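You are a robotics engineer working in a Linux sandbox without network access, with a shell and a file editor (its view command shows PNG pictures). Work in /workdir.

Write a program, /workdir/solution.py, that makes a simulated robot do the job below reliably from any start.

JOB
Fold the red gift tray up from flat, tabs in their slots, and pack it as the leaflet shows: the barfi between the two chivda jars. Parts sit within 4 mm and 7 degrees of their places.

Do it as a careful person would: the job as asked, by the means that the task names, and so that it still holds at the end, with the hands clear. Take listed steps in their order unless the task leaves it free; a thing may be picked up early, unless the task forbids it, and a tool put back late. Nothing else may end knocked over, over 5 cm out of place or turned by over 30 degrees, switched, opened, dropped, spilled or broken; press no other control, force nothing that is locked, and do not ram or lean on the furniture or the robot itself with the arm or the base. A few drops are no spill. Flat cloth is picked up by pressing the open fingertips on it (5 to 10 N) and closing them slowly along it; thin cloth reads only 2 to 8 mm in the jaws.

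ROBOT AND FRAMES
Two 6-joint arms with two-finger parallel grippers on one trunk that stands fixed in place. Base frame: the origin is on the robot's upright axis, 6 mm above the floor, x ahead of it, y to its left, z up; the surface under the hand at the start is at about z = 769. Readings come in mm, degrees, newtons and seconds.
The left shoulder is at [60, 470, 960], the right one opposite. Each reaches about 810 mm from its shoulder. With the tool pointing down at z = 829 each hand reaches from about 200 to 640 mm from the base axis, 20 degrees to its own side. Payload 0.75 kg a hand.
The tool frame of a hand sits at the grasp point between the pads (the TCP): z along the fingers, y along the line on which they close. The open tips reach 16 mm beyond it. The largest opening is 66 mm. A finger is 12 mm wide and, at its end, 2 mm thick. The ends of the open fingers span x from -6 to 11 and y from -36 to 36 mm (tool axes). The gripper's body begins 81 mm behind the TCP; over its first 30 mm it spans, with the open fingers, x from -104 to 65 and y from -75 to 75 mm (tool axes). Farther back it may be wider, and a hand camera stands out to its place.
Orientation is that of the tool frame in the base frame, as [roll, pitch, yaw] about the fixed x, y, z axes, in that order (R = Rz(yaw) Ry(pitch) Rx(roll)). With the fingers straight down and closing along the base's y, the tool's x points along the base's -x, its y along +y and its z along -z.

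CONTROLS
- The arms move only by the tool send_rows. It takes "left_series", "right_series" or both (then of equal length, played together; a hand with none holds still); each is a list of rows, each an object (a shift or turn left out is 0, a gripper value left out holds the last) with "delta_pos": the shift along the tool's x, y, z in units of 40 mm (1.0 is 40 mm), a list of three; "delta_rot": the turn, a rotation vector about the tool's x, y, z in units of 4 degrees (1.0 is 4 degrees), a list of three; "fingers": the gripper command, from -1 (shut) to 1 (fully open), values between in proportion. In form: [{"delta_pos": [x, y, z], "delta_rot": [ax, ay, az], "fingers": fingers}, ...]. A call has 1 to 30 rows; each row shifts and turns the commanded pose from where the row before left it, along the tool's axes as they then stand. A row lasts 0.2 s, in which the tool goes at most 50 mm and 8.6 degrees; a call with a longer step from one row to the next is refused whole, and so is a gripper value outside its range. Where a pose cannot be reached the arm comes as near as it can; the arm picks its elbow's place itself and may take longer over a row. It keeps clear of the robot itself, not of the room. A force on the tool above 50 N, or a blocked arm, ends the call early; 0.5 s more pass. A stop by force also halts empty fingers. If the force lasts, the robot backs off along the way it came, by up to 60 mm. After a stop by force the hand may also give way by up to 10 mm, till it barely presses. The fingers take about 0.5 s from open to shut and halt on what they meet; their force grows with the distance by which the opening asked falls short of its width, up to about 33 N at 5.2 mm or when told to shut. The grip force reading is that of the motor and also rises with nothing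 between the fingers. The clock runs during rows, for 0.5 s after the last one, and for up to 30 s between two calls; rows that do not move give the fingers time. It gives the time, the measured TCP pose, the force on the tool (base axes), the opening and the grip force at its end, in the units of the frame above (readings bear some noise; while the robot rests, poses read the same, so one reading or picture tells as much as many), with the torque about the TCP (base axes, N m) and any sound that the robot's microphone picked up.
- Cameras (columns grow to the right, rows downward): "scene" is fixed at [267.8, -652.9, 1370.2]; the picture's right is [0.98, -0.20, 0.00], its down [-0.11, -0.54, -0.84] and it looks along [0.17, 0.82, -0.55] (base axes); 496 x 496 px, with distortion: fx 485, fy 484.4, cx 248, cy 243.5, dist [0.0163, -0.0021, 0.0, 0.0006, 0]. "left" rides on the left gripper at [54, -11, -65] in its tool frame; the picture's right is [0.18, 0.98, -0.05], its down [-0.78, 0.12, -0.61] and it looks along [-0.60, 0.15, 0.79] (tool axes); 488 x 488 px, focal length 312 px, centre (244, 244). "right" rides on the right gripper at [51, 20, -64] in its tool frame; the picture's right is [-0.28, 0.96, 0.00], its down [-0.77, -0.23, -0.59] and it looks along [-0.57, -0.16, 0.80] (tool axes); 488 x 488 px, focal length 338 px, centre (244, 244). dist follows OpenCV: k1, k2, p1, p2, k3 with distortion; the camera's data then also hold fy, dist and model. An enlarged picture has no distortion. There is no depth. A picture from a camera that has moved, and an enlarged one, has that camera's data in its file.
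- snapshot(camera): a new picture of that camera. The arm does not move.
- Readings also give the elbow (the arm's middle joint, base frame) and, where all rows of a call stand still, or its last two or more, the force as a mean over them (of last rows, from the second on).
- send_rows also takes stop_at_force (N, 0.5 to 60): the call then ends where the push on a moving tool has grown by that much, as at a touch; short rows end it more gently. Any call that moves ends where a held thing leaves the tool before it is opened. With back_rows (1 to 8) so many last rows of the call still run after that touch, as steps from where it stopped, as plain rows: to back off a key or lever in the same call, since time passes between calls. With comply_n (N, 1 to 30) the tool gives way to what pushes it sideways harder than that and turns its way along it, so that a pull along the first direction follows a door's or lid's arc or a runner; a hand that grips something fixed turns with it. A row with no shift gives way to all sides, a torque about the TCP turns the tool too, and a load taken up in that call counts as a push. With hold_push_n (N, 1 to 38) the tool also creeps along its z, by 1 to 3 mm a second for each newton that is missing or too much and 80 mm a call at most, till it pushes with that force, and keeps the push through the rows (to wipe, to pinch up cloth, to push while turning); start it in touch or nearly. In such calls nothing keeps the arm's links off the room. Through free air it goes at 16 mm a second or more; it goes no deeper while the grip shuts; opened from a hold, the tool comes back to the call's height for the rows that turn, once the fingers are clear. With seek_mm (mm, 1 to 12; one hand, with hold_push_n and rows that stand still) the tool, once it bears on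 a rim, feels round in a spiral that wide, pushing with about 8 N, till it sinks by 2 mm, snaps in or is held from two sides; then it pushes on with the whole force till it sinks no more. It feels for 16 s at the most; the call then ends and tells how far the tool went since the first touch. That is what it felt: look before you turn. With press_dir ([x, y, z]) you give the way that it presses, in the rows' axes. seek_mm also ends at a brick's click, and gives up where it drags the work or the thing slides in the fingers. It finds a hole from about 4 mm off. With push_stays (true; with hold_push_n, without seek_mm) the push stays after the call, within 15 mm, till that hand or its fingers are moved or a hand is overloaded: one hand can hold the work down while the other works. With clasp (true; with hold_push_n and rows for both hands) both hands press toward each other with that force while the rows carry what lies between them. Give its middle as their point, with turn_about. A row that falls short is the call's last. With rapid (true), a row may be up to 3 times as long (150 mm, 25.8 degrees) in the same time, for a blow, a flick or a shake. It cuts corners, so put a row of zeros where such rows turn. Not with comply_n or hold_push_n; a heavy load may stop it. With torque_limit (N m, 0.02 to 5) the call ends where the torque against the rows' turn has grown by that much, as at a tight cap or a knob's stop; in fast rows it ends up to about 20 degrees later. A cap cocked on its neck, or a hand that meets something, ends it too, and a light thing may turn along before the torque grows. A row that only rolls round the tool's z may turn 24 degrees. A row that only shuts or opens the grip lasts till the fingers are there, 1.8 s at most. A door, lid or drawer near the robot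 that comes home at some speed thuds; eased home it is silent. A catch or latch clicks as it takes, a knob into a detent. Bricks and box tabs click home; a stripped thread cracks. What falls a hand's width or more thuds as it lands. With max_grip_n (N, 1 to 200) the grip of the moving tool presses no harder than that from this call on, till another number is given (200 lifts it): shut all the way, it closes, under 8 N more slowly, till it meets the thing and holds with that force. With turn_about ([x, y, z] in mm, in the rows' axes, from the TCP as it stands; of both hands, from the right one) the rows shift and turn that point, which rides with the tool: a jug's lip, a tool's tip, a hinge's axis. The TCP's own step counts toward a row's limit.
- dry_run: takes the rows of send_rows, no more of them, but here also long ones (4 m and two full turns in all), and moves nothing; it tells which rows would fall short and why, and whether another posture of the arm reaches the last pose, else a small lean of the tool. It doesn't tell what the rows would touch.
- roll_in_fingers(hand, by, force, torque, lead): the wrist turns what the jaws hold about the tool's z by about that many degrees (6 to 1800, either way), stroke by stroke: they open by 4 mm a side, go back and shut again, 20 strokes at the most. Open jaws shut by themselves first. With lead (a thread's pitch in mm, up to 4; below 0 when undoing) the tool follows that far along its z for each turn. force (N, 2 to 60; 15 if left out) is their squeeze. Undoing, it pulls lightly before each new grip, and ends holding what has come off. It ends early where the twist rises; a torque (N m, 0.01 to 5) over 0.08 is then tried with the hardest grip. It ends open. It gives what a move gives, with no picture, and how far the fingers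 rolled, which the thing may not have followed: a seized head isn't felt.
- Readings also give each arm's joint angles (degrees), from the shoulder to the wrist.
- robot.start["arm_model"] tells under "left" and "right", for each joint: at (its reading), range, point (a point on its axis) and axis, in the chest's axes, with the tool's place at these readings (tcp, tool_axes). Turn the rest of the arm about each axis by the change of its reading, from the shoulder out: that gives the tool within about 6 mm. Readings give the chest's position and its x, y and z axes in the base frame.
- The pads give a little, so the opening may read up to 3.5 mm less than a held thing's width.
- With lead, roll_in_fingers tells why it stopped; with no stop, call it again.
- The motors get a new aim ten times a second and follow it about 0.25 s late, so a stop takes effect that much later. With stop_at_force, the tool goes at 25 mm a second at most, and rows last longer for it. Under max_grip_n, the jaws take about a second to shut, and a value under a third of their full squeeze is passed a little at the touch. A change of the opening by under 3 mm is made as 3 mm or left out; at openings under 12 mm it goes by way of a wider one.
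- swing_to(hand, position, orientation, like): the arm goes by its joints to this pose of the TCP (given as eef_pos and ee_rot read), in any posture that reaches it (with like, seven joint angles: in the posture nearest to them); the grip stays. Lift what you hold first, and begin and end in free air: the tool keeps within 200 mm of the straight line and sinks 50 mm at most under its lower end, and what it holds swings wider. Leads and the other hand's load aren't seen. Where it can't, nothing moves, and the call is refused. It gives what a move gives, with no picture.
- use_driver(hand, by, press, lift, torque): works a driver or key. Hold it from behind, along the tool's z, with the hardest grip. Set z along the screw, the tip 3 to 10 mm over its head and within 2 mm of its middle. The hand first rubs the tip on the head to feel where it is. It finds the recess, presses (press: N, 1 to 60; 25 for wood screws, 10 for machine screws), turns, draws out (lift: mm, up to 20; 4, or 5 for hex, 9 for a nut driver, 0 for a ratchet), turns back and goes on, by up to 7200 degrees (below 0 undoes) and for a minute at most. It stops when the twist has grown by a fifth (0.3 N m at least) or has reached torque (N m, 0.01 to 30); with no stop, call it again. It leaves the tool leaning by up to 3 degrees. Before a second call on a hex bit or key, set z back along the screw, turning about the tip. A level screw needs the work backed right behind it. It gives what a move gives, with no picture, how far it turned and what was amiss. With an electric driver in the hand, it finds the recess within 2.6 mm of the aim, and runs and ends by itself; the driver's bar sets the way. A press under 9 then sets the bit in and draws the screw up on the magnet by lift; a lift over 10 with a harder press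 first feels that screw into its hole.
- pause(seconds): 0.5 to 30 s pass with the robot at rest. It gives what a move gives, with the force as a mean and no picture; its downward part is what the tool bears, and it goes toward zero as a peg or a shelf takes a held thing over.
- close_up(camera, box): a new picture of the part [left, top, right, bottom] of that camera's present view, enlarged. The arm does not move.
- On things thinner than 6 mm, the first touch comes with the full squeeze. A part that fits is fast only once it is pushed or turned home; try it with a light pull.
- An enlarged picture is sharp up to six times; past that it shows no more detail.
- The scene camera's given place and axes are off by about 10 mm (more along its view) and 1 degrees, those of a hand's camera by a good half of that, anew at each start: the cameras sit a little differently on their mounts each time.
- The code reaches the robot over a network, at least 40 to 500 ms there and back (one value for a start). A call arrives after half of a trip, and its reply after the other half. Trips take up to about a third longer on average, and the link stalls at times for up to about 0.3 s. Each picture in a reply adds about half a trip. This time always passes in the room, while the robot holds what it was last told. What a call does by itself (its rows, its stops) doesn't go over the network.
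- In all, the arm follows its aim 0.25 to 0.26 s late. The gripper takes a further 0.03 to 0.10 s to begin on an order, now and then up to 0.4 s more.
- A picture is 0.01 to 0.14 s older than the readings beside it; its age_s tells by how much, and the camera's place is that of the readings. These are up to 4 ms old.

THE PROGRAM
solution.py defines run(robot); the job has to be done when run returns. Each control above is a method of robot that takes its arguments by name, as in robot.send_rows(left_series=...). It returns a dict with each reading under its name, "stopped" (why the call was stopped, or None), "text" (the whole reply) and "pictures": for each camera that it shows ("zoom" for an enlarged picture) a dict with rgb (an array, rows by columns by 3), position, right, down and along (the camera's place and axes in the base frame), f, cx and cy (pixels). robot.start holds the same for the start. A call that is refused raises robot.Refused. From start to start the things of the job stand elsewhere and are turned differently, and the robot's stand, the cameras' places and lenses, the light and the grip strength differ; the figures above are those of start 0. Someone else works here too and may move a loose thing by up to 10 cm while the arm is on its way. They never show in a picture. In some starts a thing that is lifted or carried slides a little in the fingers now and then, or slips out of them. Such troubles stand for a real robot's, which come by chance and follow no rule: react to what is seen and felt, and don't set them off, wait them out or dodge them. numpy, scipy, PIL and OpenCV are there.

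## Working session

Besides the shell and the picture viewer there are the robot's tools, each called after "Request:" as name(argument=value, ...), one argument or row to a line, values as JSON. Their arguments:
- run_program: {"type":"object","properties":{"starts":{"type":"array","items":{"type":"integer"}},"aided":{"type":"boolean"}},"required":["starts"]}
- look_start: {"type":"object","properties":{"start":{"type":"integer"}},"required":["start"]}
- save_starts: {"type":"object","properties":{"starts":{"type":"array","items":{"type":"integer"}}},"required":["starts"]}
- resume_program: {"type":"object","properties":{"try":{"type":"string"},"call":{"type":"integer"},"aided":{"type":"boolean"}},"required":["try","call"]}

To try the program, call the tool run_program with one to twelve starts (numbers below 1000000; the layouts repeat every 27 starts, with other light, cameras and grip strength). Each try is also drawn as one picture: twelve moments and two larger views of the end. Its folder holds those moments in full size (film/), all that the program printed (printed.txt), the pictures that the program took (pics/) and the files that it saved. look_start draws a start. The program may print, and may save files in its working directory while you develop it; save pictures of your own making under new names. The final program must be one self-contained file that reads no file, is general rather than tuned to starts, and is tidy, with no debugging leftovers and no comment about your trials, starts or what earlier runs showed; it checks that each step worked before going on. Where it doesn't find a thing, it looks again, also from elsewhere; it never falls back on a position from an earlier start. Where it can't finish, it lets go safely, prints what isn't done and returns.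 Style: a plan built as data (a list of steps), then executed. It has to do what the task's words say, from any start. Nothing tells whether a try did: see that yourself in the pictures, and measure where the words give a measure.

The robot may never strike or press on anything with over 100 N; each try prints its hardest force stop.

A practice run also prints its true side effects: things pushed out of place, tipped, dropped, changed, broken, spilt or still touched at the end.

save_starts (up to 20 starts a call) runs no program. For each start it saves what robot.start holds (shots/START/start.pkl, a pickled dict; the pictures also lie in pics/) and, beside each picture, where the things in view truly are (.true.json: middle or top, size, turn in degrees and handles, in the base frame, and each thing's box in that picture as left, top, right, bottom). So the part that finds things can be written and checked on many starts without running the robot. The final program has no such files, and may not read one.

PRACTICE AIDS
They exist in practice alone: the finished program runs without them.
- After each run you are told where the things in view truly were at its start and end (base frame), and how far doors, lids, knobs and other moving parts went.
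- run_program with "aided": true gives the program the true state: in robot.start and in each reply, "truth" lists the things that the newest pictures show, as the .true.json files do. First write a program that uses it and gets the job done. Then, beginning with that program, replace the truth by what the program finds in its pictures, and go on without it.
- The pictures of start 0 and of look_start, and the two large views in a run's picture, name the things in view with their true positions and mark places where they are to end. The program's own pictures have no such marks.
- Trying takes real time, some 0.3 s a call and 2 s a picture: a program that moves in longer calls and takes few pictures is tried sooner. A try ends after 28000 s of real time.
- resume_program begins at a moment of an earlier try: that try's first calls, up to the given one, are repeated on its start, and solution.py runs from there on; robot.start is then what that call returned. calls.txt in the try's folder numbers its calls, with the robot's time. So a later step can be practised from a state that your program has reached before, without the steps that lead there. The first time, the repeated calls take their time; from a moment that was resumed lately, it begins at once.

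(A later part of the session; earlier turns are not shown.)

```bash
cd /workdir && ls && cat src/a_geom.py && cat src/b_arm0.py
```

```text
exp
geo.py
last.sh
lib.py
mk.sh
mont.py
pics
rect.py
runs
shots
solution.py
src
start0
summ.py
t1.py
t2.py
t3.py
t4.py
t5.py
t6.py
import math
import cv2
import numpy as np
from scipy.optimize import least_squares
from scipy.spatial.transform import Rotation

X, Y, Z = np.eye(3)
SIDE = {"left": 1.0, "right": -1.0}


def unit(v):
    v = np.asarray(v, float)
    return v / np.linalg.norm(v)


def rotvec(v):
    return cv2.Rodrigues(np.asarray(v, float))[0]


def turn(axis, degrees):
    return rotvec(unit(axis) * math.radians(degrees))


def log_rot(R):
    return Rotation.from_matrix(R).as_rotvec()


def pose(R=None, p=(0, 0, 0)):
    T = np.eye(4)
    if R is not None:
        T[:3, :3] = R
    T[:3, 3] = p
    return T


def inv(T):
    return pose(T[:3, :3].T, -T[:3, :3].T @ T[:3, 3])


def apply(T, points):
    return np.asarray(points, float) @ T[:3, :3].T + T[:3, 3]


def about(point, axis, degrees):
    R = turn(axis, degrees)
    return pose(R, np.asarray(point, float) - R @ point)


def facing(z, y):
    """Tool axes with the fingers along z, closing as nearly as can be along y."""
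    z = unit(z)
    x = unit(np.cross(y, z))
    return np.column_stack([x, np.cross(z, x), z])


def gap(A, B):
    """Distance and angle between two poses."""
    return np.linalg.norm(A[:3, 3] - B[:3, 3]), math.degrees(np.linalg.norm(log_rot(A[:3, :3].T @ B[:3, :3])))


def blend(A, B, t):
    return pose(A[:3, :3] @ rotvec(t * log_rot(A[:3, :3].T @ B[:3, :3])), A[:3, 3] + t * (B[:3, 3] - A[:3, 3]))


class Chain:
    """Kinematics of one arm, from the model that the robot gives."""

    def __init__(self, start, hand):
        m = start["arm_model"][hand]
        used = [i for i, a in enumerate(m["axis"]) if np.any(a)]
        chest = np.array(start["chest position"])
        self.used = used
        self.at = np.array(m["at"])[used]
        self.range = np.array(m["range"])[used]
        self.points = np.array(m["point"])[used] + chest
        self.axes = np.array(m["axis"])[used]
        self.home = pose(Rotation.from_matrix(np.array(m["tool_axes"]).T).as_matrix(), m["tcp"] + chest)
        self.shoulder = self.points[1]
        self.sign = np.sign(self.axes[0][2])
        upper = self.points[2] - self.shoulder
        self.upper = np.linalg.norm(upper)
        self.crook = math.acos(upper[2] / self.upper) * np.sign(np.cross(Z, upper) @ self.axes[1]) - math.radians(self.at[1])
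        self.fore = np.linalg.norm(self.points[4] - self.points[2])
        self.hand = np.linalg.norm(self.home[:3, 3] - self.points[4])

    def forward(self, q):
        """The tool's pose, and the joints' points and axes, at the joint angles q."""
        T, points, axes = np.eye(4), [], []
        for p, a, d in zip(self.points, self.axes, np.asarray(q) - self.at):
            points.append(apply(T, p))
            axes.append(T[:3, :3] @ a)
            T = T @ about(p, a, d)
        return T @ self.home, np.array(points), np.array(axes)

    def stretch(self, T):
        return np.linalg.norm(T[:3, 3] - self.hand * T[:3, 2] - self.shoulder) / (self.upper + self.fore)

    def solve(self, T):
        """Joint angles for a pose, elbow up and wrist unflipped; None where it is too far."""
        w = T[:3, 3] - self.hand * T[:3, 2] - self.shoulder
        d = np.linalg.norm(w)
        if not 120 < d < self.upper + self.fore - 1:
            return None
        waist = math.atan2(w[1], w[0])
        line = math.acos(w[2] / d)
        upper = line - math.acos((self.upper ** 2 + d * d - self.fore ** 2) / (2 * self.upper * d))
        fore = line + math.acos((self.fore ** 2 + d * d - self.upper ** 2) / (2 * self.fore * d))
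        R = (rotvec(Z * waist) @ rotvec(Y * fore)).T @ T[:3, :3]
        s = self.sign
        flip = 1.0 if R[0, 2] > 0 or R[2, 2] < 0.85 else -1.0
        return np.degrees([s * waist, upper - self.crook, fore - upper + self.crook, s * math.atan2(flip * R[1, 2], flip * R[0, 2]),
                           flip * math.acos(np.clip(R[2, 2], -1, 1)), s * math.atan2(flip * R[2, 1], -flip * R[2, 0])])
import pickle
class Rig:
    def __init__(self, robot):
        self.robot = robot; self.last = robot.start; self.log=[]
        st = robot.start if 'arm_model' in robot.start else MODEL
        self.chain = {h: Chain(st, h) for h in SIDE}
        self.cmd = {h: self.read(h) for h in SIDE}
        self.truth={}; self.note(robot.start); self.npic=0
    def note(self,r):
        for t in r.get('truth',[]): self.truth[t['name'].replace('gift tray ','')]=t
    def read(self,h):
        return pose(Rotation.from_euler('xyz',self.last[h+'_ee_rot'],degrees=True).as_matrix(),self.last[h+'_eef_pos'])
    def q(self,h): return np.array(self.last[h+'_joint angles'])[self.chain[h].used]
    def call(self,name,**kw):
        r=getattr(self.robot,name)(**kw); self.note(r)
        if 'left_eef_pos' in r: self.last=r
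        if r.get('stopped'): print('STOPPED',r['stopped'])
        extra={k:v for k,v in r.items() if not k.startswith(('left_','right_','chest','left joints','right joints')) and k not in ('text','truth','pictures','time_s','stopped','taken') and 'times;' not in k}
        if extra: print('EXTRA',extra)
        return r
    def swing(self,h,T):
        q=self.chain[h].solve(T)
        self.call('swing_to',hand=h,position=T[:3,3].tolist(),orientation=Rotation.from_matrix(T[:3,:3]).as_euler('xyz',degrees=True).tolist(),like=np.insert(q,2,0).tolist())
        self.cmd[h]=T.copy()
    def move(self,h,path,step=25,rstep=6,grip=None,wait=0,**kw):
        if isinstance(path,np.ndarray): path=[path]
        rows=[]; A=self.cmd[h]
        for B in path:
            d,a=gap(A,B); n=max(1,math.ceil(max(d/step,a/rstep))); P=A
            for i in range(1,n+1):
                Q=blend(A,B,i/n); D=inv(P)@Q; P=Q
                rows.append({'delta_pos':(D[:3,3]/40).tolist(),'delta_rot':(np.degrees(log_rot(D[:3,:3]))/4).tolist()})
            A=B
        rows+=[{} for _ in range(wait)]
        if grip is not None:
            for r in rows: r['fingers']=float(np.clip(grip/33-1,-1,1))
        self.cmd[h]=A.copy()
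        for i in range(0,len(rows),30): r=self.call('send_rows',**{h+'_series':rows[i:i+30]},**kw)
        return r
    def show(self,h,tag=''):
        R=self.read(h); C=self.cmd[h]; qc=self.chain[h].solve(C)
        print(tag,h[0],'t%.0f'%self.last['time_s'],'pos',R[:3,3],'err',(R[:3,3]-C[:3,3]).round(1),'dq',None if qc is None else (self.q(h)-qc).round(1),'F',self.last[h+'_force'],'w',self.last[h+'_grip_width'],self.last[h+'_finger_force'])
    def pic(self,cam,box=None,tag=''):
        r=self.call('close_up',camera=cam,box=[float(b) for b in box]) if box is not None else self.call('snapshot',camera=cam)
        p=list(r['pictures'].values())[0]; self.npic+=1
        self.log.append(dict(n=self.npic,cam=cam,tag=tag,pic={k:v for k,v in p.items() if k!='rgb'},last={k:v for k,v in self.last.items() if k not in('pictures','text','truth')},cmd=dict(self.cmd),truth=dict(self.truth)))
        return p
    def zoom(self,P,half,tag=''):
        s=self.scene; d=np.asarray(P)-s['position']; z=d@s['along']
        c=np.array([d@s['right']/z*s['f']+s['cx'],d@s['down']/z*s['f']+s['cy']]); r=half/z*s['f']
        return self.pic('scene',np.clip(np.r_[c-r,c+r],0,495).round(),tag)
    def save(self): pickle.dump(self.log,open('log.pkl','wb'))
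    def angles(self):
        t=self.truth
        return '%s y%d t%d '%(np.array(t['gift tray']['centre'],int),t['gift tray']['yaw'],t['gift tray']['tilt'])+' '.join('%s=%d'%(''.join(w[0] for w in k.split()),v['now']) for k,v in sorted(t.items()) if abs(v.get('now',0))>=1)
np.set_printoptions(suppress=True,linewidth=200)
```

```bash
cd /workdir && cat src/b_arm1.py && cat exp/e17.py && cat mk.sh last.sh lib.py
```

```text
GIVE=np.array([0.7,0.18,0.2,2.0,0.8,5.0])
def loads(ch,q):
    T,P,A=ch.forward(q)
    tq=np.zeros(6)
    for p,m,last in (((P[1]+P[2])/2,.8,2),((P[2]+P[4])/2,.95,3),(apply(T,[-15,0,-120]),.85,6)):
        tq[:last]+=m*9.81e-3*(np.cross(p-P,-Z)*A).sum(1)[:last]
    return tq, np.cross(A,T[:3,3]-P)/1000
class Arm:
    def __init__(s,g,h,off):
        s.g=g; s.h=h; s.ch=g.chain[h]; s.off=np.array(off,float); s.way=np.zeros(6); s.force=np.zeros(3); s.width=g.last[h+'_grip_width']
        s.k=np.array([[0,.08,.3,0],[.14,0,.25,.065],[.15,0,.55,0],[1.3,0,.25,0],[0,0,.3,0],[5,0,.45,0]])
        s.aim=s.now()
    def now(s): return s.ch.forward(s.g.q(s.h)+s.off)[0]
    def order(s,q,force):
        tq,J=loads(s.ch,q)
        lag=s.k[:,0]*tq+s.k[:,1]-s.way*(s.k[:,2]+s.k[:,3]*np.abs(tq))
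        return s.ch.forward(q-s.off-lag+GIVE*(J@force))[0]
    def swing(s,T):
        q=s.ch.solve(T); s.way=np.sign(q-s.g.q(s.h)-s.off); s.force=np.zeros(3); s.g.swing(s.h,s.order(q,s.force)); s.aim=T
    def rows(s,path,step=25,rstep=6,wait=0):
        rows=[]
        for wp in path:
            if isinstance(wp,np.ndarray): wp=(wp,)
            B=wp[0]; w=wp[1] if len(wp)>1 and wp[1] is not None else s.width; F=np.array(wp[2],float) if len(wp)>2 else np.zeros(3)
            A=s.aim; d,a=gap(A,B); n=max(1,math.ceil(max(d/step,a/rstep))); q0=s.ch.solve(A)
            for i in range(1,n+1):
                q=s.ch.solve(blend(A,B,i/n))
                if q is None or np.any(q<s.ch.range[:,0]) or np.any(q>s.ch.range[:,1]): print('UNREACH',q)
                s.way=np.clip(s.way+(q-q0)/0.15,-1,1); q0=q
                Q=s.order(q,s.force+(F-s.force)*i/n); P=s.g.cmd[s.h]; dd,aa=gap(P,Q); m=max(1,math.ceil(max(dd/48,aa/8.3))); L=P
                for k in range(1,m+1):
                    N=blend(P,Q,k/m); D=inv(L)@N; L=N
                    rows.append({'delta_pos':(D[:3,3]/40).tolist(),'delta_rot':(np.degrees(log_rot(D[:3,:3]))/4).tolist(),'fingers':float(np.clip((s.width+(w-s.width)*i/n)/33-1,-1,1))})
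                s.g.cmd[s.h]=Q
            s.aim=B; s.force=F; s.width=w
        return rows+[{} for _ in range(wait)]
    def go(s,*path,step=25,rstep=6,wait=0,**kw):
        rows=s.rows(path,step,rstep,wait)
        for i in range(0,len(rows),30): r=s.g.call('send_rows',**{s.h+'_series':rows[i:i+30]},**kw)
        return r
    def show(s,W,tag=''):
        N=inv(W)@s.now(); A=inv(W)@s.aim; w=s.g.last[s.h+'_grip_width']
        print(tag,'t%.0f'%s.g.last['time_s'],'tips',apply(N,[3,-w/2,16]).round(1),apply(N,[3,w/2,16]).round(1),'err',(N[:3,3]-A[:3,3]).round(1),'F',(W[:3,:3].T@s.g.last[s.h+'_force']).round(),'w',w,s.g.last[s.h+'_finger_force'],'|',s.g.angles())
def at_tip(R,tip,side=0,w=0): return pose(R,np.asarray(tip,float)-R@[3,side*w/2,16])
OFF11=[1.22,.27,-.17,-3.31,.47,-1.8]
W11=pose(turn(Z,-92.55),[405.8,152.6,751.7])@inv(pose(turn(Z,.17),[1.05,2.2,.45]))
def frame(g):
    t=g.truth['gift tray']; return pose(turn(Z,t['yaw']),[*t['centre'][:2],751.7])@inv(pose(turn(Z,.17),[1.05,2.2,.45]))
def cs(a): return np.array([math.cos(math.radians(a)),math.sin(math.radians(a))])
def span(a,b,d): return np.linspace(a,b,int(abs(b-a)/d)+2)[1:]
def leaning(ch,p,lean,roll=0):
    d=unit((np.asarray(p)-ch.shoulder)*[1,1,0]); z=d*cs(lean)[1]-Z*cs(lean)[0]
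    return facing(z,np.cross(Z,d))@turn(Z,roll)
def ok(ch,T):
    q=ch.solve(T); return q is not None and np.all(q>ch.range[:,0]+1) and np.all(q<ch.range[:,1]-1)
def ratchet(g,L,C,length,lean,passes,rest=0,target=118,N=7,F=20,sg=None):
    if sg is None: sg=[s for s in (1,-1) if all(ok(L.ch,C@at_tip(turn(X,a)@facing(-Z,s*Y),[0,0,3],-s,60)) for a in (0,lean/2,lean))][0]
    R0=facing(-Z,sg*Y)
    def P(al,w,F=0,z=3,wc=None,d=0): return (C@at_tip(turn(X,al)@R0,[0,d,z],-sg,w),w if wc is None else wc,[0,0,-F])
    d0=min(0,length*cs(rest)[0]+4-66)/2
    L.swing(P(-2,66,z=110,d=d0)[0])
    L.go(P(-2,66,z=15,d=d0),step=14,max_grip_n=N); L.go(P(-2,66,d=d0),P(-2,66,F,d=d0),step=3); L.show(C,'down')
    for k in range(passes):
        we=length*cs(rest+2)[0]-3
        L.go(P(-2,we,F,wc=we-8),step=2,wait=3); L.show(C,'shut'); w=g.last['left_grip_width']
        while rest>30 and w<we-5 and w>10:
            we=max(4,w-10); L.go(P(-2,we,F,wc=max(0,we-8)),step=2,wait=2); L.show(C,'more'); w=g.last['left_grip_width']
        rel=math.degrees(math.acos(min(1,(w+3)/length))) if rest>10 else rest+2
        al=min(lean,target-rel); wc=0
        if w<=10: L.go(P(-2,w,F,wc=0),wait=2,max_grip_n=22); L.show(C,'tight'); w=g.last['left_grip_width']
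        L.go(*[P(a,w,F,wc=wc) for a in span(-2,al,4)]); L.show(C,'lean %d'%al)
        rest=0.6*(al+rel-14); L.width=g.last['left_grip_width']
        L.go(P(al,66,F),step=4,wait=1); L.go(*[P(a,66,F) for a in span(al,-2,6)]); L.show(C,'back')
        if al<lean: break
    L.go(P(-2,66,z=10),P(-2,66,z=110),step=15); L.show(C,'up')
def ear(g,L,W,su,sv,r=38,end=135,F=25,N=8):
    S=np.array([su,sv]); H=np.array([104.9,69]); A=H+r*cs(-end)-1.5*cs(90-end)
    def P(sg,a,w,F=0,z=3,out=0,wc=None):
        e=np.r_[S*cs(a),0]; R=turn(np.cross(e,Z),3)@facing(-Z,sg*e)
        return (W@at_tip(R,[*(S*(A+[0,out])),z],-sg,w),w if wc is None else wc,[0,0,-F])
    sg=min((s for s in (1,-1) if all(ok(L.ch,P(s,a,40)[0]) for a in (45,0,-45))),key=lambda s:abs(L.ch.solve(P(s,15,40)[0])[5]))
    L.swing(P(sg,42,66,z=110,out=14)[0])
    L.go(P(sg,42,66,z=25,out=14),P(sg,42,66,z=8),step=12,max_grip_n=N); L.go(P(sg,42,66),P(sg,42,66,F),step=3); L.show(W,'down')
    for ph in (10,40,70,95,115,end-6):
        d=H+min(r,27+ph/4)*cs(-ph)+1.5*cs(90-ph)-A; a=math.degrees(math.atan2(d[1],d[0])); w=min(66,np.linalg.norm(d))
        L.go(P(sg,a,w,F,wc=w if ph<end-10 else 0),step=3,wait=1); L.show(W,'ph %d'%ph)
    g.pic('left')
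    L.go(P(sg,a+10,40,F),P(sg,a+25,66,F),step=4); L.show(W,'open')
    L.go(P(sg,a+25,66,z=10),P(sg,a+25,66,z=110),step=15); L.show(W,'up')
def flap(h1,h2,h3,r,n=0):
    return np.array([108.3,1.5])+63*cs(h1)+7*cs(h1+h2)+r*cs(h1+h2+h3)+n*cs(h1+h2+h3-90)
def overbend(g,L,C,length,rest,end=160,F=28,sg=None):
    if sg is None: sg=min((s for s in (1,-1) if all(ok(L.ch,C@at_tip(turn(X,a)@facing(-Z,s*Y),[0,0,3],-s,60)) for a in (0,15,45))),key=lambda s:abs(L.ch.solve(C@at_tip(facing(-Z,s*Y),[0,0,3]))[5]))
    R0=facing(-Z,sg*Y); a=67-length*cs(rest)[0]; r=.58*a
    def P(al,w,F=0,z=3,o=0): return (C@at_tip(turn(X,al)@R0,[0,o-a,z],-sg,w),w,[0,0,-F])
    def Q(th,k,F):
        B=r*cs(th)+1.5*cs(th-90)+[0,1.5]; d=B-[-a,3]; al=math.degrees(math.atan2(d[1],d[0]))*(1-k)-5*k; w=np.linalg.norm(d)*(1-k)+66*k
        return (C@at_tip(turn(X,al)@R0,[0,*B],sg,w),w,[0,0,-F])
    L.swing(P(0,66,z=110,o=18)[0])
    L.go(P(0,66,z=12,o=18),P(0,66,z=8),step=12,max_grip_n=25); L.go(P(0,66),P(0,66,F),step=3); L.show(C,'down')
    L.go(P(5,a+4,F),Q(135,0,F),step=2,rstep=3); L.show(C,135)
    for t0,t1 in ((135,148),(148,end)):
        L.go(*[Q(t,0,F) for t in span(t0,t1,3)]); L.show(C,t1)
    g.zoom(apply(C,[0,-30,20]),200)
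    L.go(*[Q(t,0,F) for t in span(end,135,6)]); L.go(P(0,66,F),step=3); L.show(C,'back')
    L.go(P(0,66,z=8),P(0,66,z=12,o=15),P(0,66,z=110,o=15),step=15); L.show(C,'up')

def roll(g,L,W,h3=15):
    def P(tip,al=0,w=66,F=(0,0),side=1,wc=None):
        return (W@at_tip(turn(Y,al)@facing(-Z,-X),[-tip[0],0,tip[1]],side,w),w if wc is None else wc,W[:3,:3]@[-F[0],0,F[1]])
    L.swing(P((260,100),-30)[0])
    L.go(P((260,5),-30),P((226,5),-30),step=10,max_grip_n=30); L.show(W,'in'); t0=0
    for t in (30,60,75,90):
        L.go(*[P(flap(a,.2*a,h3+.2*a,45,4),-30+a/3) for a in span(t0,t,4)]); t0=t; g.pic('scene'); L.show(W,t)
    p0=126+h3
    def T(a,r=45): return flap(92,(a-90)*.4,(a-90)*.6,r,1)
    for ps in (160,180,195):
        L.go(*[P(T(a),F=3*cs(a+90)) for a in span(p0,ps,5)]); p0=ps; L.show(W,ps)
    g.zoom(apply(W,[-80,0,40]),130); g.pic('scene'); F=4*cs(285)
    L.go(P(T(195),0,0,F),step=4); L.show(W,'shut')
    L.go(P(T(195),25,0,F),P(T(195),25,66,F,-1),step=4); L.show(W,'open')
    for ps in (215,230,245,260,270):
        L.go(*[P(T(a,42),max(0,25*(230-a)/35),min(66,max(112-T(a,42)[0],66-(a-215)*1.5)),5*cs(a+90)*[0,1],-1) for a in span(p0,ps,5)]); p0=ps; L.show(W,ps)
    L.go((L.aim,0),wait=5); L.show(W,'click')
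    g.zoom(apply(W,[-80,0,40]),130); g.pic('scene')
    L.go((L.aim,40),wait=3); L.show(W,'open')
    L.go(pose(None,[0,0,120])@L.aim); L.show(W,'up'); g.zoom(apply(W,[-80,0,40]),130); g.pic('left')
def tuck(g,L,W,h):
    def P(tip,w=66,F=(0,0),wc=None):
        return (W@at_tip(facing(-Z,-X),[-tip[0],0,tip[1]],-1,w),w if wc is None else wc,W[:3,:3]@[-F[0],0,F[1]])
    h=np.array(h,float); h1=np.array([90,15,75.])
    L.swing(P(flap(*h,50,30))[0])
    L.go(*[P(flap(*(h+(h1-h)*t),48,1)) for t in span(0,1,.1)],max_grip_n=200); L.show(W,'flat')
    def T(a,r=50): return flap(90,15+(a-180)*.5,75+(a-180)*.5,r,1)
    L.go(*[P(T(a),F=(0,-5)) for a in span(180,215,5)]); L.show(W,215)
    for k in range(5):
        w=g.last['left_grip_width']
        if k==0: L.go(P((T(220)[0],36),110-T(220)[0],F=(0,-8)),step=3); w=g.last['left_grip_width']; L.show(W,'near')
        z=max(14,67-math.sqrt(52**2-max(0,w-22)**2))
        L.go(P((110-w+10,z),w-10,F=(0,-8),wc=0),step=2,wait=8); L.show(W,'squeeze'); w=g.last['left_grip_width']
        if w<11: break
        L.go(P((110-w-2,z),w+4,F=(0,-5)),wait=2); L.show(W,'ease')
    print(g.last['text'][:300])
    g.zoom(apply(W,[-80,0,40]),130); g.pic('scene')
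    L.go((L.aim,40),wait=3); L.show(W,'open')
    L.go(pose(None,[0,0,120])@L.aim); L.show(W,'up'); g.zoom(apply(W,[-80,0,40]),130); g.pic('left')
def roll2(g,L,W,h3=15):
    def P(tip,al=0,w=66,F=(0,0),wc=None):
        return (W@at_tip(turn(Y,al)@facing(-Z,-X),[-tip[0],0,tip[1]],-1,w),w if wc is None else wc,W[:3,:3]@[-F[0],0,F[1]])
    def AB(A,B,F=(0,0)):
        d=np.array(B,float)-A; return P(A,math.degrees(math.atan2(d[1],d[0])),min(66,np.linalg.norm(d)),F)
    L.swing(P((260,100),-50,0)[0]); L.go((L.aim,0),wait=2,max_grip_n=200)
    L.go(P((255,12),-50,0),step=12); L.go(P((255,2),-50,0),P((232,2),-50,0,(0,-3)),step=3); L.show(W,'in')
    L.go(*[P(flap(0,0,a,52),-50,0) for a in span(0,45,3)]); L.show(W,'h3'); g.pic('scene')
    L.go(*[P(flap(a,11,33,52),-50,min(50,a*1.5)) for a in span(0,60,4)]); L.show(W,'h1 50')
    for h1,ps,zb in ((78,140,48),(84,160,48),(86,180,48),(87,200,45),(89,218,38)):
        A=flap(h1,(ps-h1)*.35,(ps-h1)*.65,52,1); B=np.array([108.3,1.5])+zb*cs(h1)+1.5*cs(h1-90)
        L.go(AB(A,B,(0,-3) if ps>175 else (0,0)),step=4,rstep=3); g.pic('scene'); L.show(W,(h1,ps))
    g.zoom(apply(W,[-80,0,40]),130); g.pic('scene')
    for k in range(6):
        w=g.last['left_grip_width']; z=max(16,apply(inv(W)@L.now(),[3,-w/2,16])[2]-10)
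        L.go(P((110-max(9,w-12),z),0,max(9,w-12),(0,-5),0),step=2,wait=8); L.show(W,'squeeze'); w=g.last['left_grip_width']
        if w<10: break
        L.go(P((110-w-2,z),0,w+4,(0,-5)),wait=2); L.show(W,'ease')
    g.zoom(apply(W,[-80,0,40]),130); g.pic('scene')
    L.go((L.aim,40),wait=3); L.show(W,'open')
    L.go(pose(None,[0,0,120])@L.aim); L.show(W,'up'); g.zoom(apply(W,[-80,0,40]),130); g.pic('left')
def sweep(g,L,W,sv,end=152):
    def P(u,v,z,F=(0,0)): return (W@at_tip(facing(-Z,turn(Z,sv*-20)@Y),[-u,sv*v,z]),0,W[:3,:3]@[-F[0],sv*F[1],0])
    def E(a): return P(*(np.array([104.9,69])+42*cs(-a)+9*cs(90-a)),43,1.5*cs(-90-a)*min(1,max(0,a/60)))
    L.swing(P(140,112,110)[0]); L.go((L.aim,0),wait=2)
    L.go(P(140,112,43),step=14); L.go(*[E(a) for a in span(-10,end,8)],step=8); g.pic('scene'); L.show(W,'ear')
    L.go(*[E(a) for a in span(end,85,12)]); L.go(pose(None,[0,0,50])@L.aim,P(70,110,93),P(70,110,48),step=14); L.show(W,'free')
    L.go(P(70,73,48,(0,-2)),step=6); L.show(W,'nudge'); L.go(P(70,100,48),P(70,100,110),step=14); g.pic('scene'); L.show(W,'up')
def run(robot):
    g=Rig(robot); g.scene=g.pic('scene')
    L=Arm(g,'left',OFF11); t=g.truth
    sweep(g,L,frame(g),-1); sweep(g,L,frame(g),1)
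    roll2(g,L,frame(g))
    g.save(); print(' '*2500)
cd /workdir; cat src/a_geom.py src/model.py src/b_arm0.py src/b_arm1.py exp/$1.py > solution.py
cd /workdir; D=$(ls -d runs/* | tail -1); echo $D; sed 's/  */ /g' $D/printed.txt; rm -f pics/m1.png; python3 mont.py pics/m1.png ${1:-4} ${2:-400} $(ls $D/pics/*.png | grep -v /000 | grep -v "${3:-zzz}")
import glob,pickle
for f in ('a_geom','model','c_vis0'): exec(open(f'/workdir/src/{f}.py').read())
np.set_printoptions(suppress=True,linewidth=200,precision=2)
def load(run):
    d=glob.glob(f'/workdir/runs/{run:03d}_*')[0]
    log=pickle.load(open(d+'/log.pkl','rb')); fs=sorted((f for f in glob.glob(d+'/pics/*.png') if '/000_' not in f),key=lambda f:int(f.split('/')[-1].split('_')[0]))
    fs=fs[-len(log):]
    for l,f in zip(log,fs): l['pic']['rgb']=cv2.imread(f)[...,::-1].copy(); l['file']=f
    return log
```

```bash
cd /workdir && cat runs/023_start11/printed.txt | sed 's/  */ /g' && tail -30 runs/023_start11/calls.txt | cut -c1-150; ls runs/023_start11/pics; cat src/c_vis0.py
```

```text
ear t338 tips [-71.4 -43.2 42.2] [-71.4 -43.2 42.2] err [ 0.6 -1.8 -0.8] F [-7. -5. 1.] w 0.0 0.1 | [396 112 753] y-86 t0 bw=83 fw=78 lbe=64 lfe=145 liw=7 lwt=-1 rfe=-9
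free t344 tips [ -71.4 -110.8 47.7] [ -71.4 -110.8 47.7] err [-1.4 -0.9 -0.3] F [1. 1. 4.] w 0.0 0.1 | [396 112 753] y-86 t0 bw=83 fw=78 lbe=64 lfe=76 liw=7 lwt=-1 rfe=-9
nudge t346 tips [-71. -75.8 49.6] [-71. -75.8 49.6] err [-0.9 -2.9 1.6] F [ -6. -10. 7.] w 0.0 0.0 | [398 111 753] y-87 t0 bw=83 fw=92 lbe=64 lfe=76 liw=7 lwt=-1 rfe=-19
up t349 tips [-70.9 -99.7 109.7] [-70.9 -99.7 109.7] err [-0.8 0.3 -0.3] F [-0. 1. -5.] w 0.0 0.0 | [398 111 753] y-87 t0 bw=83 fw=85 lbe=64 lfe=76 liw=7 lwt=-1 rfe=-10
ear t359 tips [-73. 43.1 43.6] [-73. 43.1 43.6] err [-1.1 1.9 0.6] F [-7. -7. 2.] w 0.0 0.1 | [398 111 753] y-87 t0 bw=83 fw=85 lbe=146 lfe=76 liw=7 lwt=-1 rfe=-10
free t365 tips [-69. 110.2 47.8] [-69. 110.2 47.8] err [ 0.8 0.2 -0.1] F [ 1. -0. 4.] w 0.0 0.0 | [398 111 753] y-87 t0 bw=81 fw=85 lbe=76 lfe=76 liw=7 lwt=-1 rfe=-10
nudge t367 tips [-69.6 75.2 48.9] [-69.6 75.2 48.9] err [0.3 2.2 0.9] F [ 7. 13. -4.] w 0.0 0.0 | [395 112 754] y-86 t0 bw=92 fw=85 lbe=76 lfe=76 liw=7 lwt=-1 rfe=-10
up t370 tips [-70.8 99.9 110.9] [-70.8 99.9 110.9] err [-0.9 -0. 0.9] F [ 2. 1. -5.] w 0.0 0.1 | [395 112 754] y-86 t0 bw=83 fw=85 lbe=76 lfe=76 liw=7 lwt=-1 rfe=-10
in t379 tips [-236.9 0. 1.5] [-236.9 0. 1.5] err [-4.9 -0.2 -0.3] F [-4. -1. 5.] w 0.0 0.0 | [395 111 754] y-86 t0 bw=83 fw=85 lbe=76 lfe=76 liw=7 lwt=-1 rfe=-10
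h3 t383 tips [-221.2 0.9 38.8] [-221.2 0.9 38.8] err [-6.2 0.6 0.5] F [-7. 5. -4.] w 0.0 0.0 | [395 111 753] y-86 t0 bw=83 fw=85 lbe=76 lfe=76 liw=30 lwt=12 rfe=-10
h1 50 t387 tips [-131.9 4.4 114.3] [-164.2 4.6 75.7] err [-2.5 4.2 1.1] F [-3. -0. -4.] w 50.4 0.0 | [395 111 754] y-86 t0 bw=78 fw=80 lbe=82 lfe=76 liw=25 low=64 lwt=9 rfe=-10
(78, 140) t390 tips [-83.6 4. 103.3] [-120.6 3.9 49.9] err [-2.3 3.8 -0.5] F [-5. -5. 5.] w 65.0 0.0 | [395 111 754] y-86 t0 bw=78 fw=80 lbe=91 lfe=76 liw=26 low=90 lwt=11 rfe=-10
(84, 160) t392 tips [-67.8 4.7 89.6] [-118.6 5. 49.3] err [-3.8 4.7 0.2] F [-4. -0. -5.] w 64.8 0.1 | [395 111 753] y-86 t0 bw=78 fw=80 lbe=105 lfe=107 liw=31 low=93 lwt=27 rfe=-10
(86, 180) t395 tips [-61.4 5.4 71.5] [-116.2 5.2 49.7] err [-3.6 5.1 0.2] F [-6. -4. 3.] w 59.0 0.9 | [395 111 753] y-86 t0 bw=78 fw=79 lbe=97 lfe=98 liw=32 low=91 lwt=53 rfe=-10
(87, 200) t397 tips [-60.7 5.2 54.3] [-116. 4.5 47.4] err [-3.2 4.8 1.1] F [-6. -3. 6.] w 55.7 0.0 | [395 111 753] y-86 t0 bw=78 fw=79 lbe=96 lfe=97 liw=62 low=91 lwt=48 rfe=-10
(89, 218) t399 tips [-63.9 4.6 39.3] [-110.5 4.2 40.5] err [-0.5 4.3 1. ] F [-5. -3. 3.] w 46.6 0.7 | [395 111 753] y-86 t0 bw=79 fw=79 lbe=92 lfe=92 liw=82 low=90 lwt=45 rfe=-10
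squeeze t404 tips [-90.5 5.4 37.4] [-108.7 5.2 37.4] err [-6.9 5.2 8.1] F [-9. -5. 25.] w 18.2 24.0 | [395 111 753] y-86 t0 bw=81 fw=81 lbe=89 lfe=89 liw=115 low=89 lwt=45 rfe=-10
ease t405 tips [-87.8 0.9 27.6] [-110.2 0.8 27.5] err [ 1.8 0.8 -1.8] F [ 9. 7. -0.] w 22.4 2.3 | [394 111 753] y-86 t0 bw=82 fw=82 lbe=89 lfe=89 liw=113 low=89 lwt=46 rfe=-10
squeeze t409 tips [-100.8 1. 25.1] [-108.8 1. 25. ] err [-0.1 0.9 7.5] F [-1. -2. 25.] w 8.0 32.1 | [394 111 753] y-86 t0 bw=83 fw=83 lbe=90 lfe=90 liw=121 low=90 lwt=58 rfe=-10
open t411 tips [-85.6 -0.7 15.4] [-125.7 -0.9 15.3] err [-0.9 -0.8 -2.3] F [1. 1. 3.] w 40.1 0.4 | [394 111 753] y-86 t0 bw=83 fw=83 lbe=89 lfe=89 liw=113 low=89 lwt=49 rfe=-10
up t413 tips [-85.4 0.9 139.4] [-125.4 0.8 139.4] err [-0.6 0.9 1.8] F [ 1. 0. -5.] w 40.0 0.1 | [394 111 753] y-86 t0 bw=82 fw=83 lbe=81 lfe=81 liw=70 low=51 lwt=31 rfe=-10
 
179 369.5 s send_rows
180 369.7 s snapshot
181 371.8 s swing_to
182 373.1 s send_rows
183 375.6 s send_rows
184 378.7 s send_rows
185 382.6 s send_rows
186 382.8 s snapshot
187 386.8 s send_rows
188 390.2 s send_rows
189 390.4 s snapshot
190 392.5 s send_rows
191 392.6 s snapshot
192 395.1 s send_rows
193 395.3 s snapshot
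194 397.1 s send_rows
195 397.3 s snapshot
196 399.2 s send_rows
197 399.4 s snapshot
198 399.6 s close_up
199 399.9 s snapshot
200 404.0 s send_rows
201 405.3 s send_rows
202 409.0 s send_rows
203 409.2 s close_up
204 409.4 s snapshot
205 411.0 s send_rows
206 412.7 s send_rows
207 412.9 s close_up
208 413.2 s snapshot
202_scene.json
202_scene.png
207_scene.json
207_scene.png
212_scene.json
212_scene.png
217_scene.json
217_scene.png
222_scene.json
222_scene.png
228_scene.json
228_scene.png
231_scene.json
231_scene.png
233_scene.json
233_scene.png
235_scene.json
235_scene.png
237_scene.json
237_scene.png
239_scene.json
239_scene.png
240_zoom.json
240_zoom.png
241_scene.json
241_scene.png
245_zoom.json
245_zoom.png
246_scene.json
246_scene.png
249_zoom.json
249_zoom.png
250_left.json
250_left.png
CARD = 3.0
QUARTER = [(0, 132.2), (104.9, 132.2), (104.9, 130.2), (143.5, 127.5), (167.3, 114.5), (167.3, 76.5), (164, 73), (104.9, 73),
           (104.9, 69), (108, 69), (112, 70.5), (169.8, 70.5), (169.8, 66.5), (236, 63.5), (236, 0), (0, 0)]
SLOT = (98.3, 22.0, 103.0, 51.0)
from scipy.ndimage import map_coordinates

def outline_field(fine):
    k = 5
    m = np.zeros((260 * k, 360 * k), np.uint8)
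    q = QUARTER if fine else QUARTER[:6] + QUARTER[11:]
    cv2.fillPoly(m, [np.round(np.array(q) * k * 16 - 8).astype(np.int32)], 1, shift=4)
    if fine:
        m[round(SLOT[1] * k):round(SLOT[3] * k), round(SLOT[0] * k):round(SLOT[2] * k)] = 0
    d = (cv2.distanceTransform(1 - m, cv2.DIST_L2, 0) - cv2.distanceTransform(m, cv2.DIST_L2, 0) + m - 0.5).astype(float) / k
    return lambda P: map_coordinates(d, [np.abs(P[:, 1]) * k, np.abs(P[:, 0]) * k], order=1, mode="nearest")
COARSE, FINE = outline_field(False), outline_field(True)

def cam_pose(p):
    return pose(Rotation.from_matrix(np.column_stack([p["right"], p["down"], p["along"]])).as_matrix(), p["position"])

def border(rgb, fine):
    f = cv2.GaussianBlur(rgb.astype(np.float32), (0, 0), 0.8)
    d = f[..., 0] - f[..., 1]
    c = d / (f[..., 0] + f[..., 1] + 10)
    red = ((c > 0.2) & (d > 30) & (f[..., 2] < 0.75 * f[..., 0])).astype(np.uint8)
    table = ((c < -0.02) & (f[..., 1] > 60)).astype(np.uint8)
    dark = cv2.morphologyEx(((f.max(2) < 75) & (red == 0)).astype(np.uint8), cv2.MORPH_OPEN, np.ones((11, 11)))
    if not fine:
        red = cv2.morphologyEx(red, cv2.MORPH_CLOSE, np.ones((13, 13)))
    n, lab, st, _ = cv2.connectedComponentsWithStats(red)
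    red = np.isin(lab, 1 + np.nonzero(st[1:, 4] > 0.15 * st[1:, 4].max())[0]).astype(np.uint8)
    pts = np.vstack([k[:, 0] for k in cv2.findContours(red, cv2.RETR_LIST, cv2.CHAIN_APPROX_NONE)[0]])[::3]
    ok = cv2.dilate(dark, np.ones((21, 21))) == 0
    if not fine:
        ok &= cv2.dilate(table, np.ones((13, 13))) > 0
    ok[:5] = ok[-5:] = ok[:, :5] = ok[:, -5:] = False
    pts = pts[ok[pts[:, 1], pts[:, 0]]]
    gy, gx = np.gradient(cv2.GaussianBlur(d, (0, 0), 1.0))
    nrm = np.column_stack([gx[pts[:, 1], pts[:, 0]], gy[pts[:, 1], pts[:, 0]]])
    nrm /= np.linalg.norm(nrm, axis=1, keepdims=True) + 1e-6
    s = np.arange(-2.5, 3.51, 0.5)
    q = pts[:, None] + s[None, :, None] * nrm[:, None]
    g = np.maximum(np.diff(map_coordinates(d, [q[..., 1], q[..., 0]], order=1), axis=1), 0) ** 2 + 1e-9
    return pts + nrm * ((g * (s[1:] - 0.25)).sum(1) / g.sum(1))[:, None]

def rays(p, px):
    return np.column_stack([(px[:, 0] - p["cx"]) / p["f"], (px[:, 1] - p["cy"]) / p["f"], np.ones(len(px))])

def on_plane(C, r, z):
    d = r @ C[:3, :3].T
    return C[:3, 3] + d * ((z - C[2, 3]) / np.minimum(d[:, 2], -0.05))[:, None]

def small(x):
    return pose(rotvec(np.radians(x[3:6])), x[:3])

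def pnp(p, C0):
    x = np.zeros(6)
    for fine, scales in ((False, (15, 4)), (True, (2, 0.7))):
        r = rays(p, border(p["rgb"], fine)); F = FINE if fine else COARSE
        if len(r) < 10: continue
        for sc in scales:
            def res(x):
                C = C0 @ small(x); P = on_plane(C, r, CARD)
                e = F(P) * 200 / np.linalg.norm(P - C[:3, 3], axis=1) / sc
                return np.r_[np.sign(e) * np.sqrt(np.log1p(e * e)), x[:3] / 8, x[3:] / 3]
            s = least_squares(res, x, diff_step=None, x_scale=1.0); x = s.x
    cov = np.linalg.inv(s.jac.T @ s.jac)
    C = C0 @ small(x); P = on_plane(C, r, CARD)
    return C, x, np.sqrt(np.diag(cov)), P, np.mean(np.abs(FINE(P)) < 1)
```

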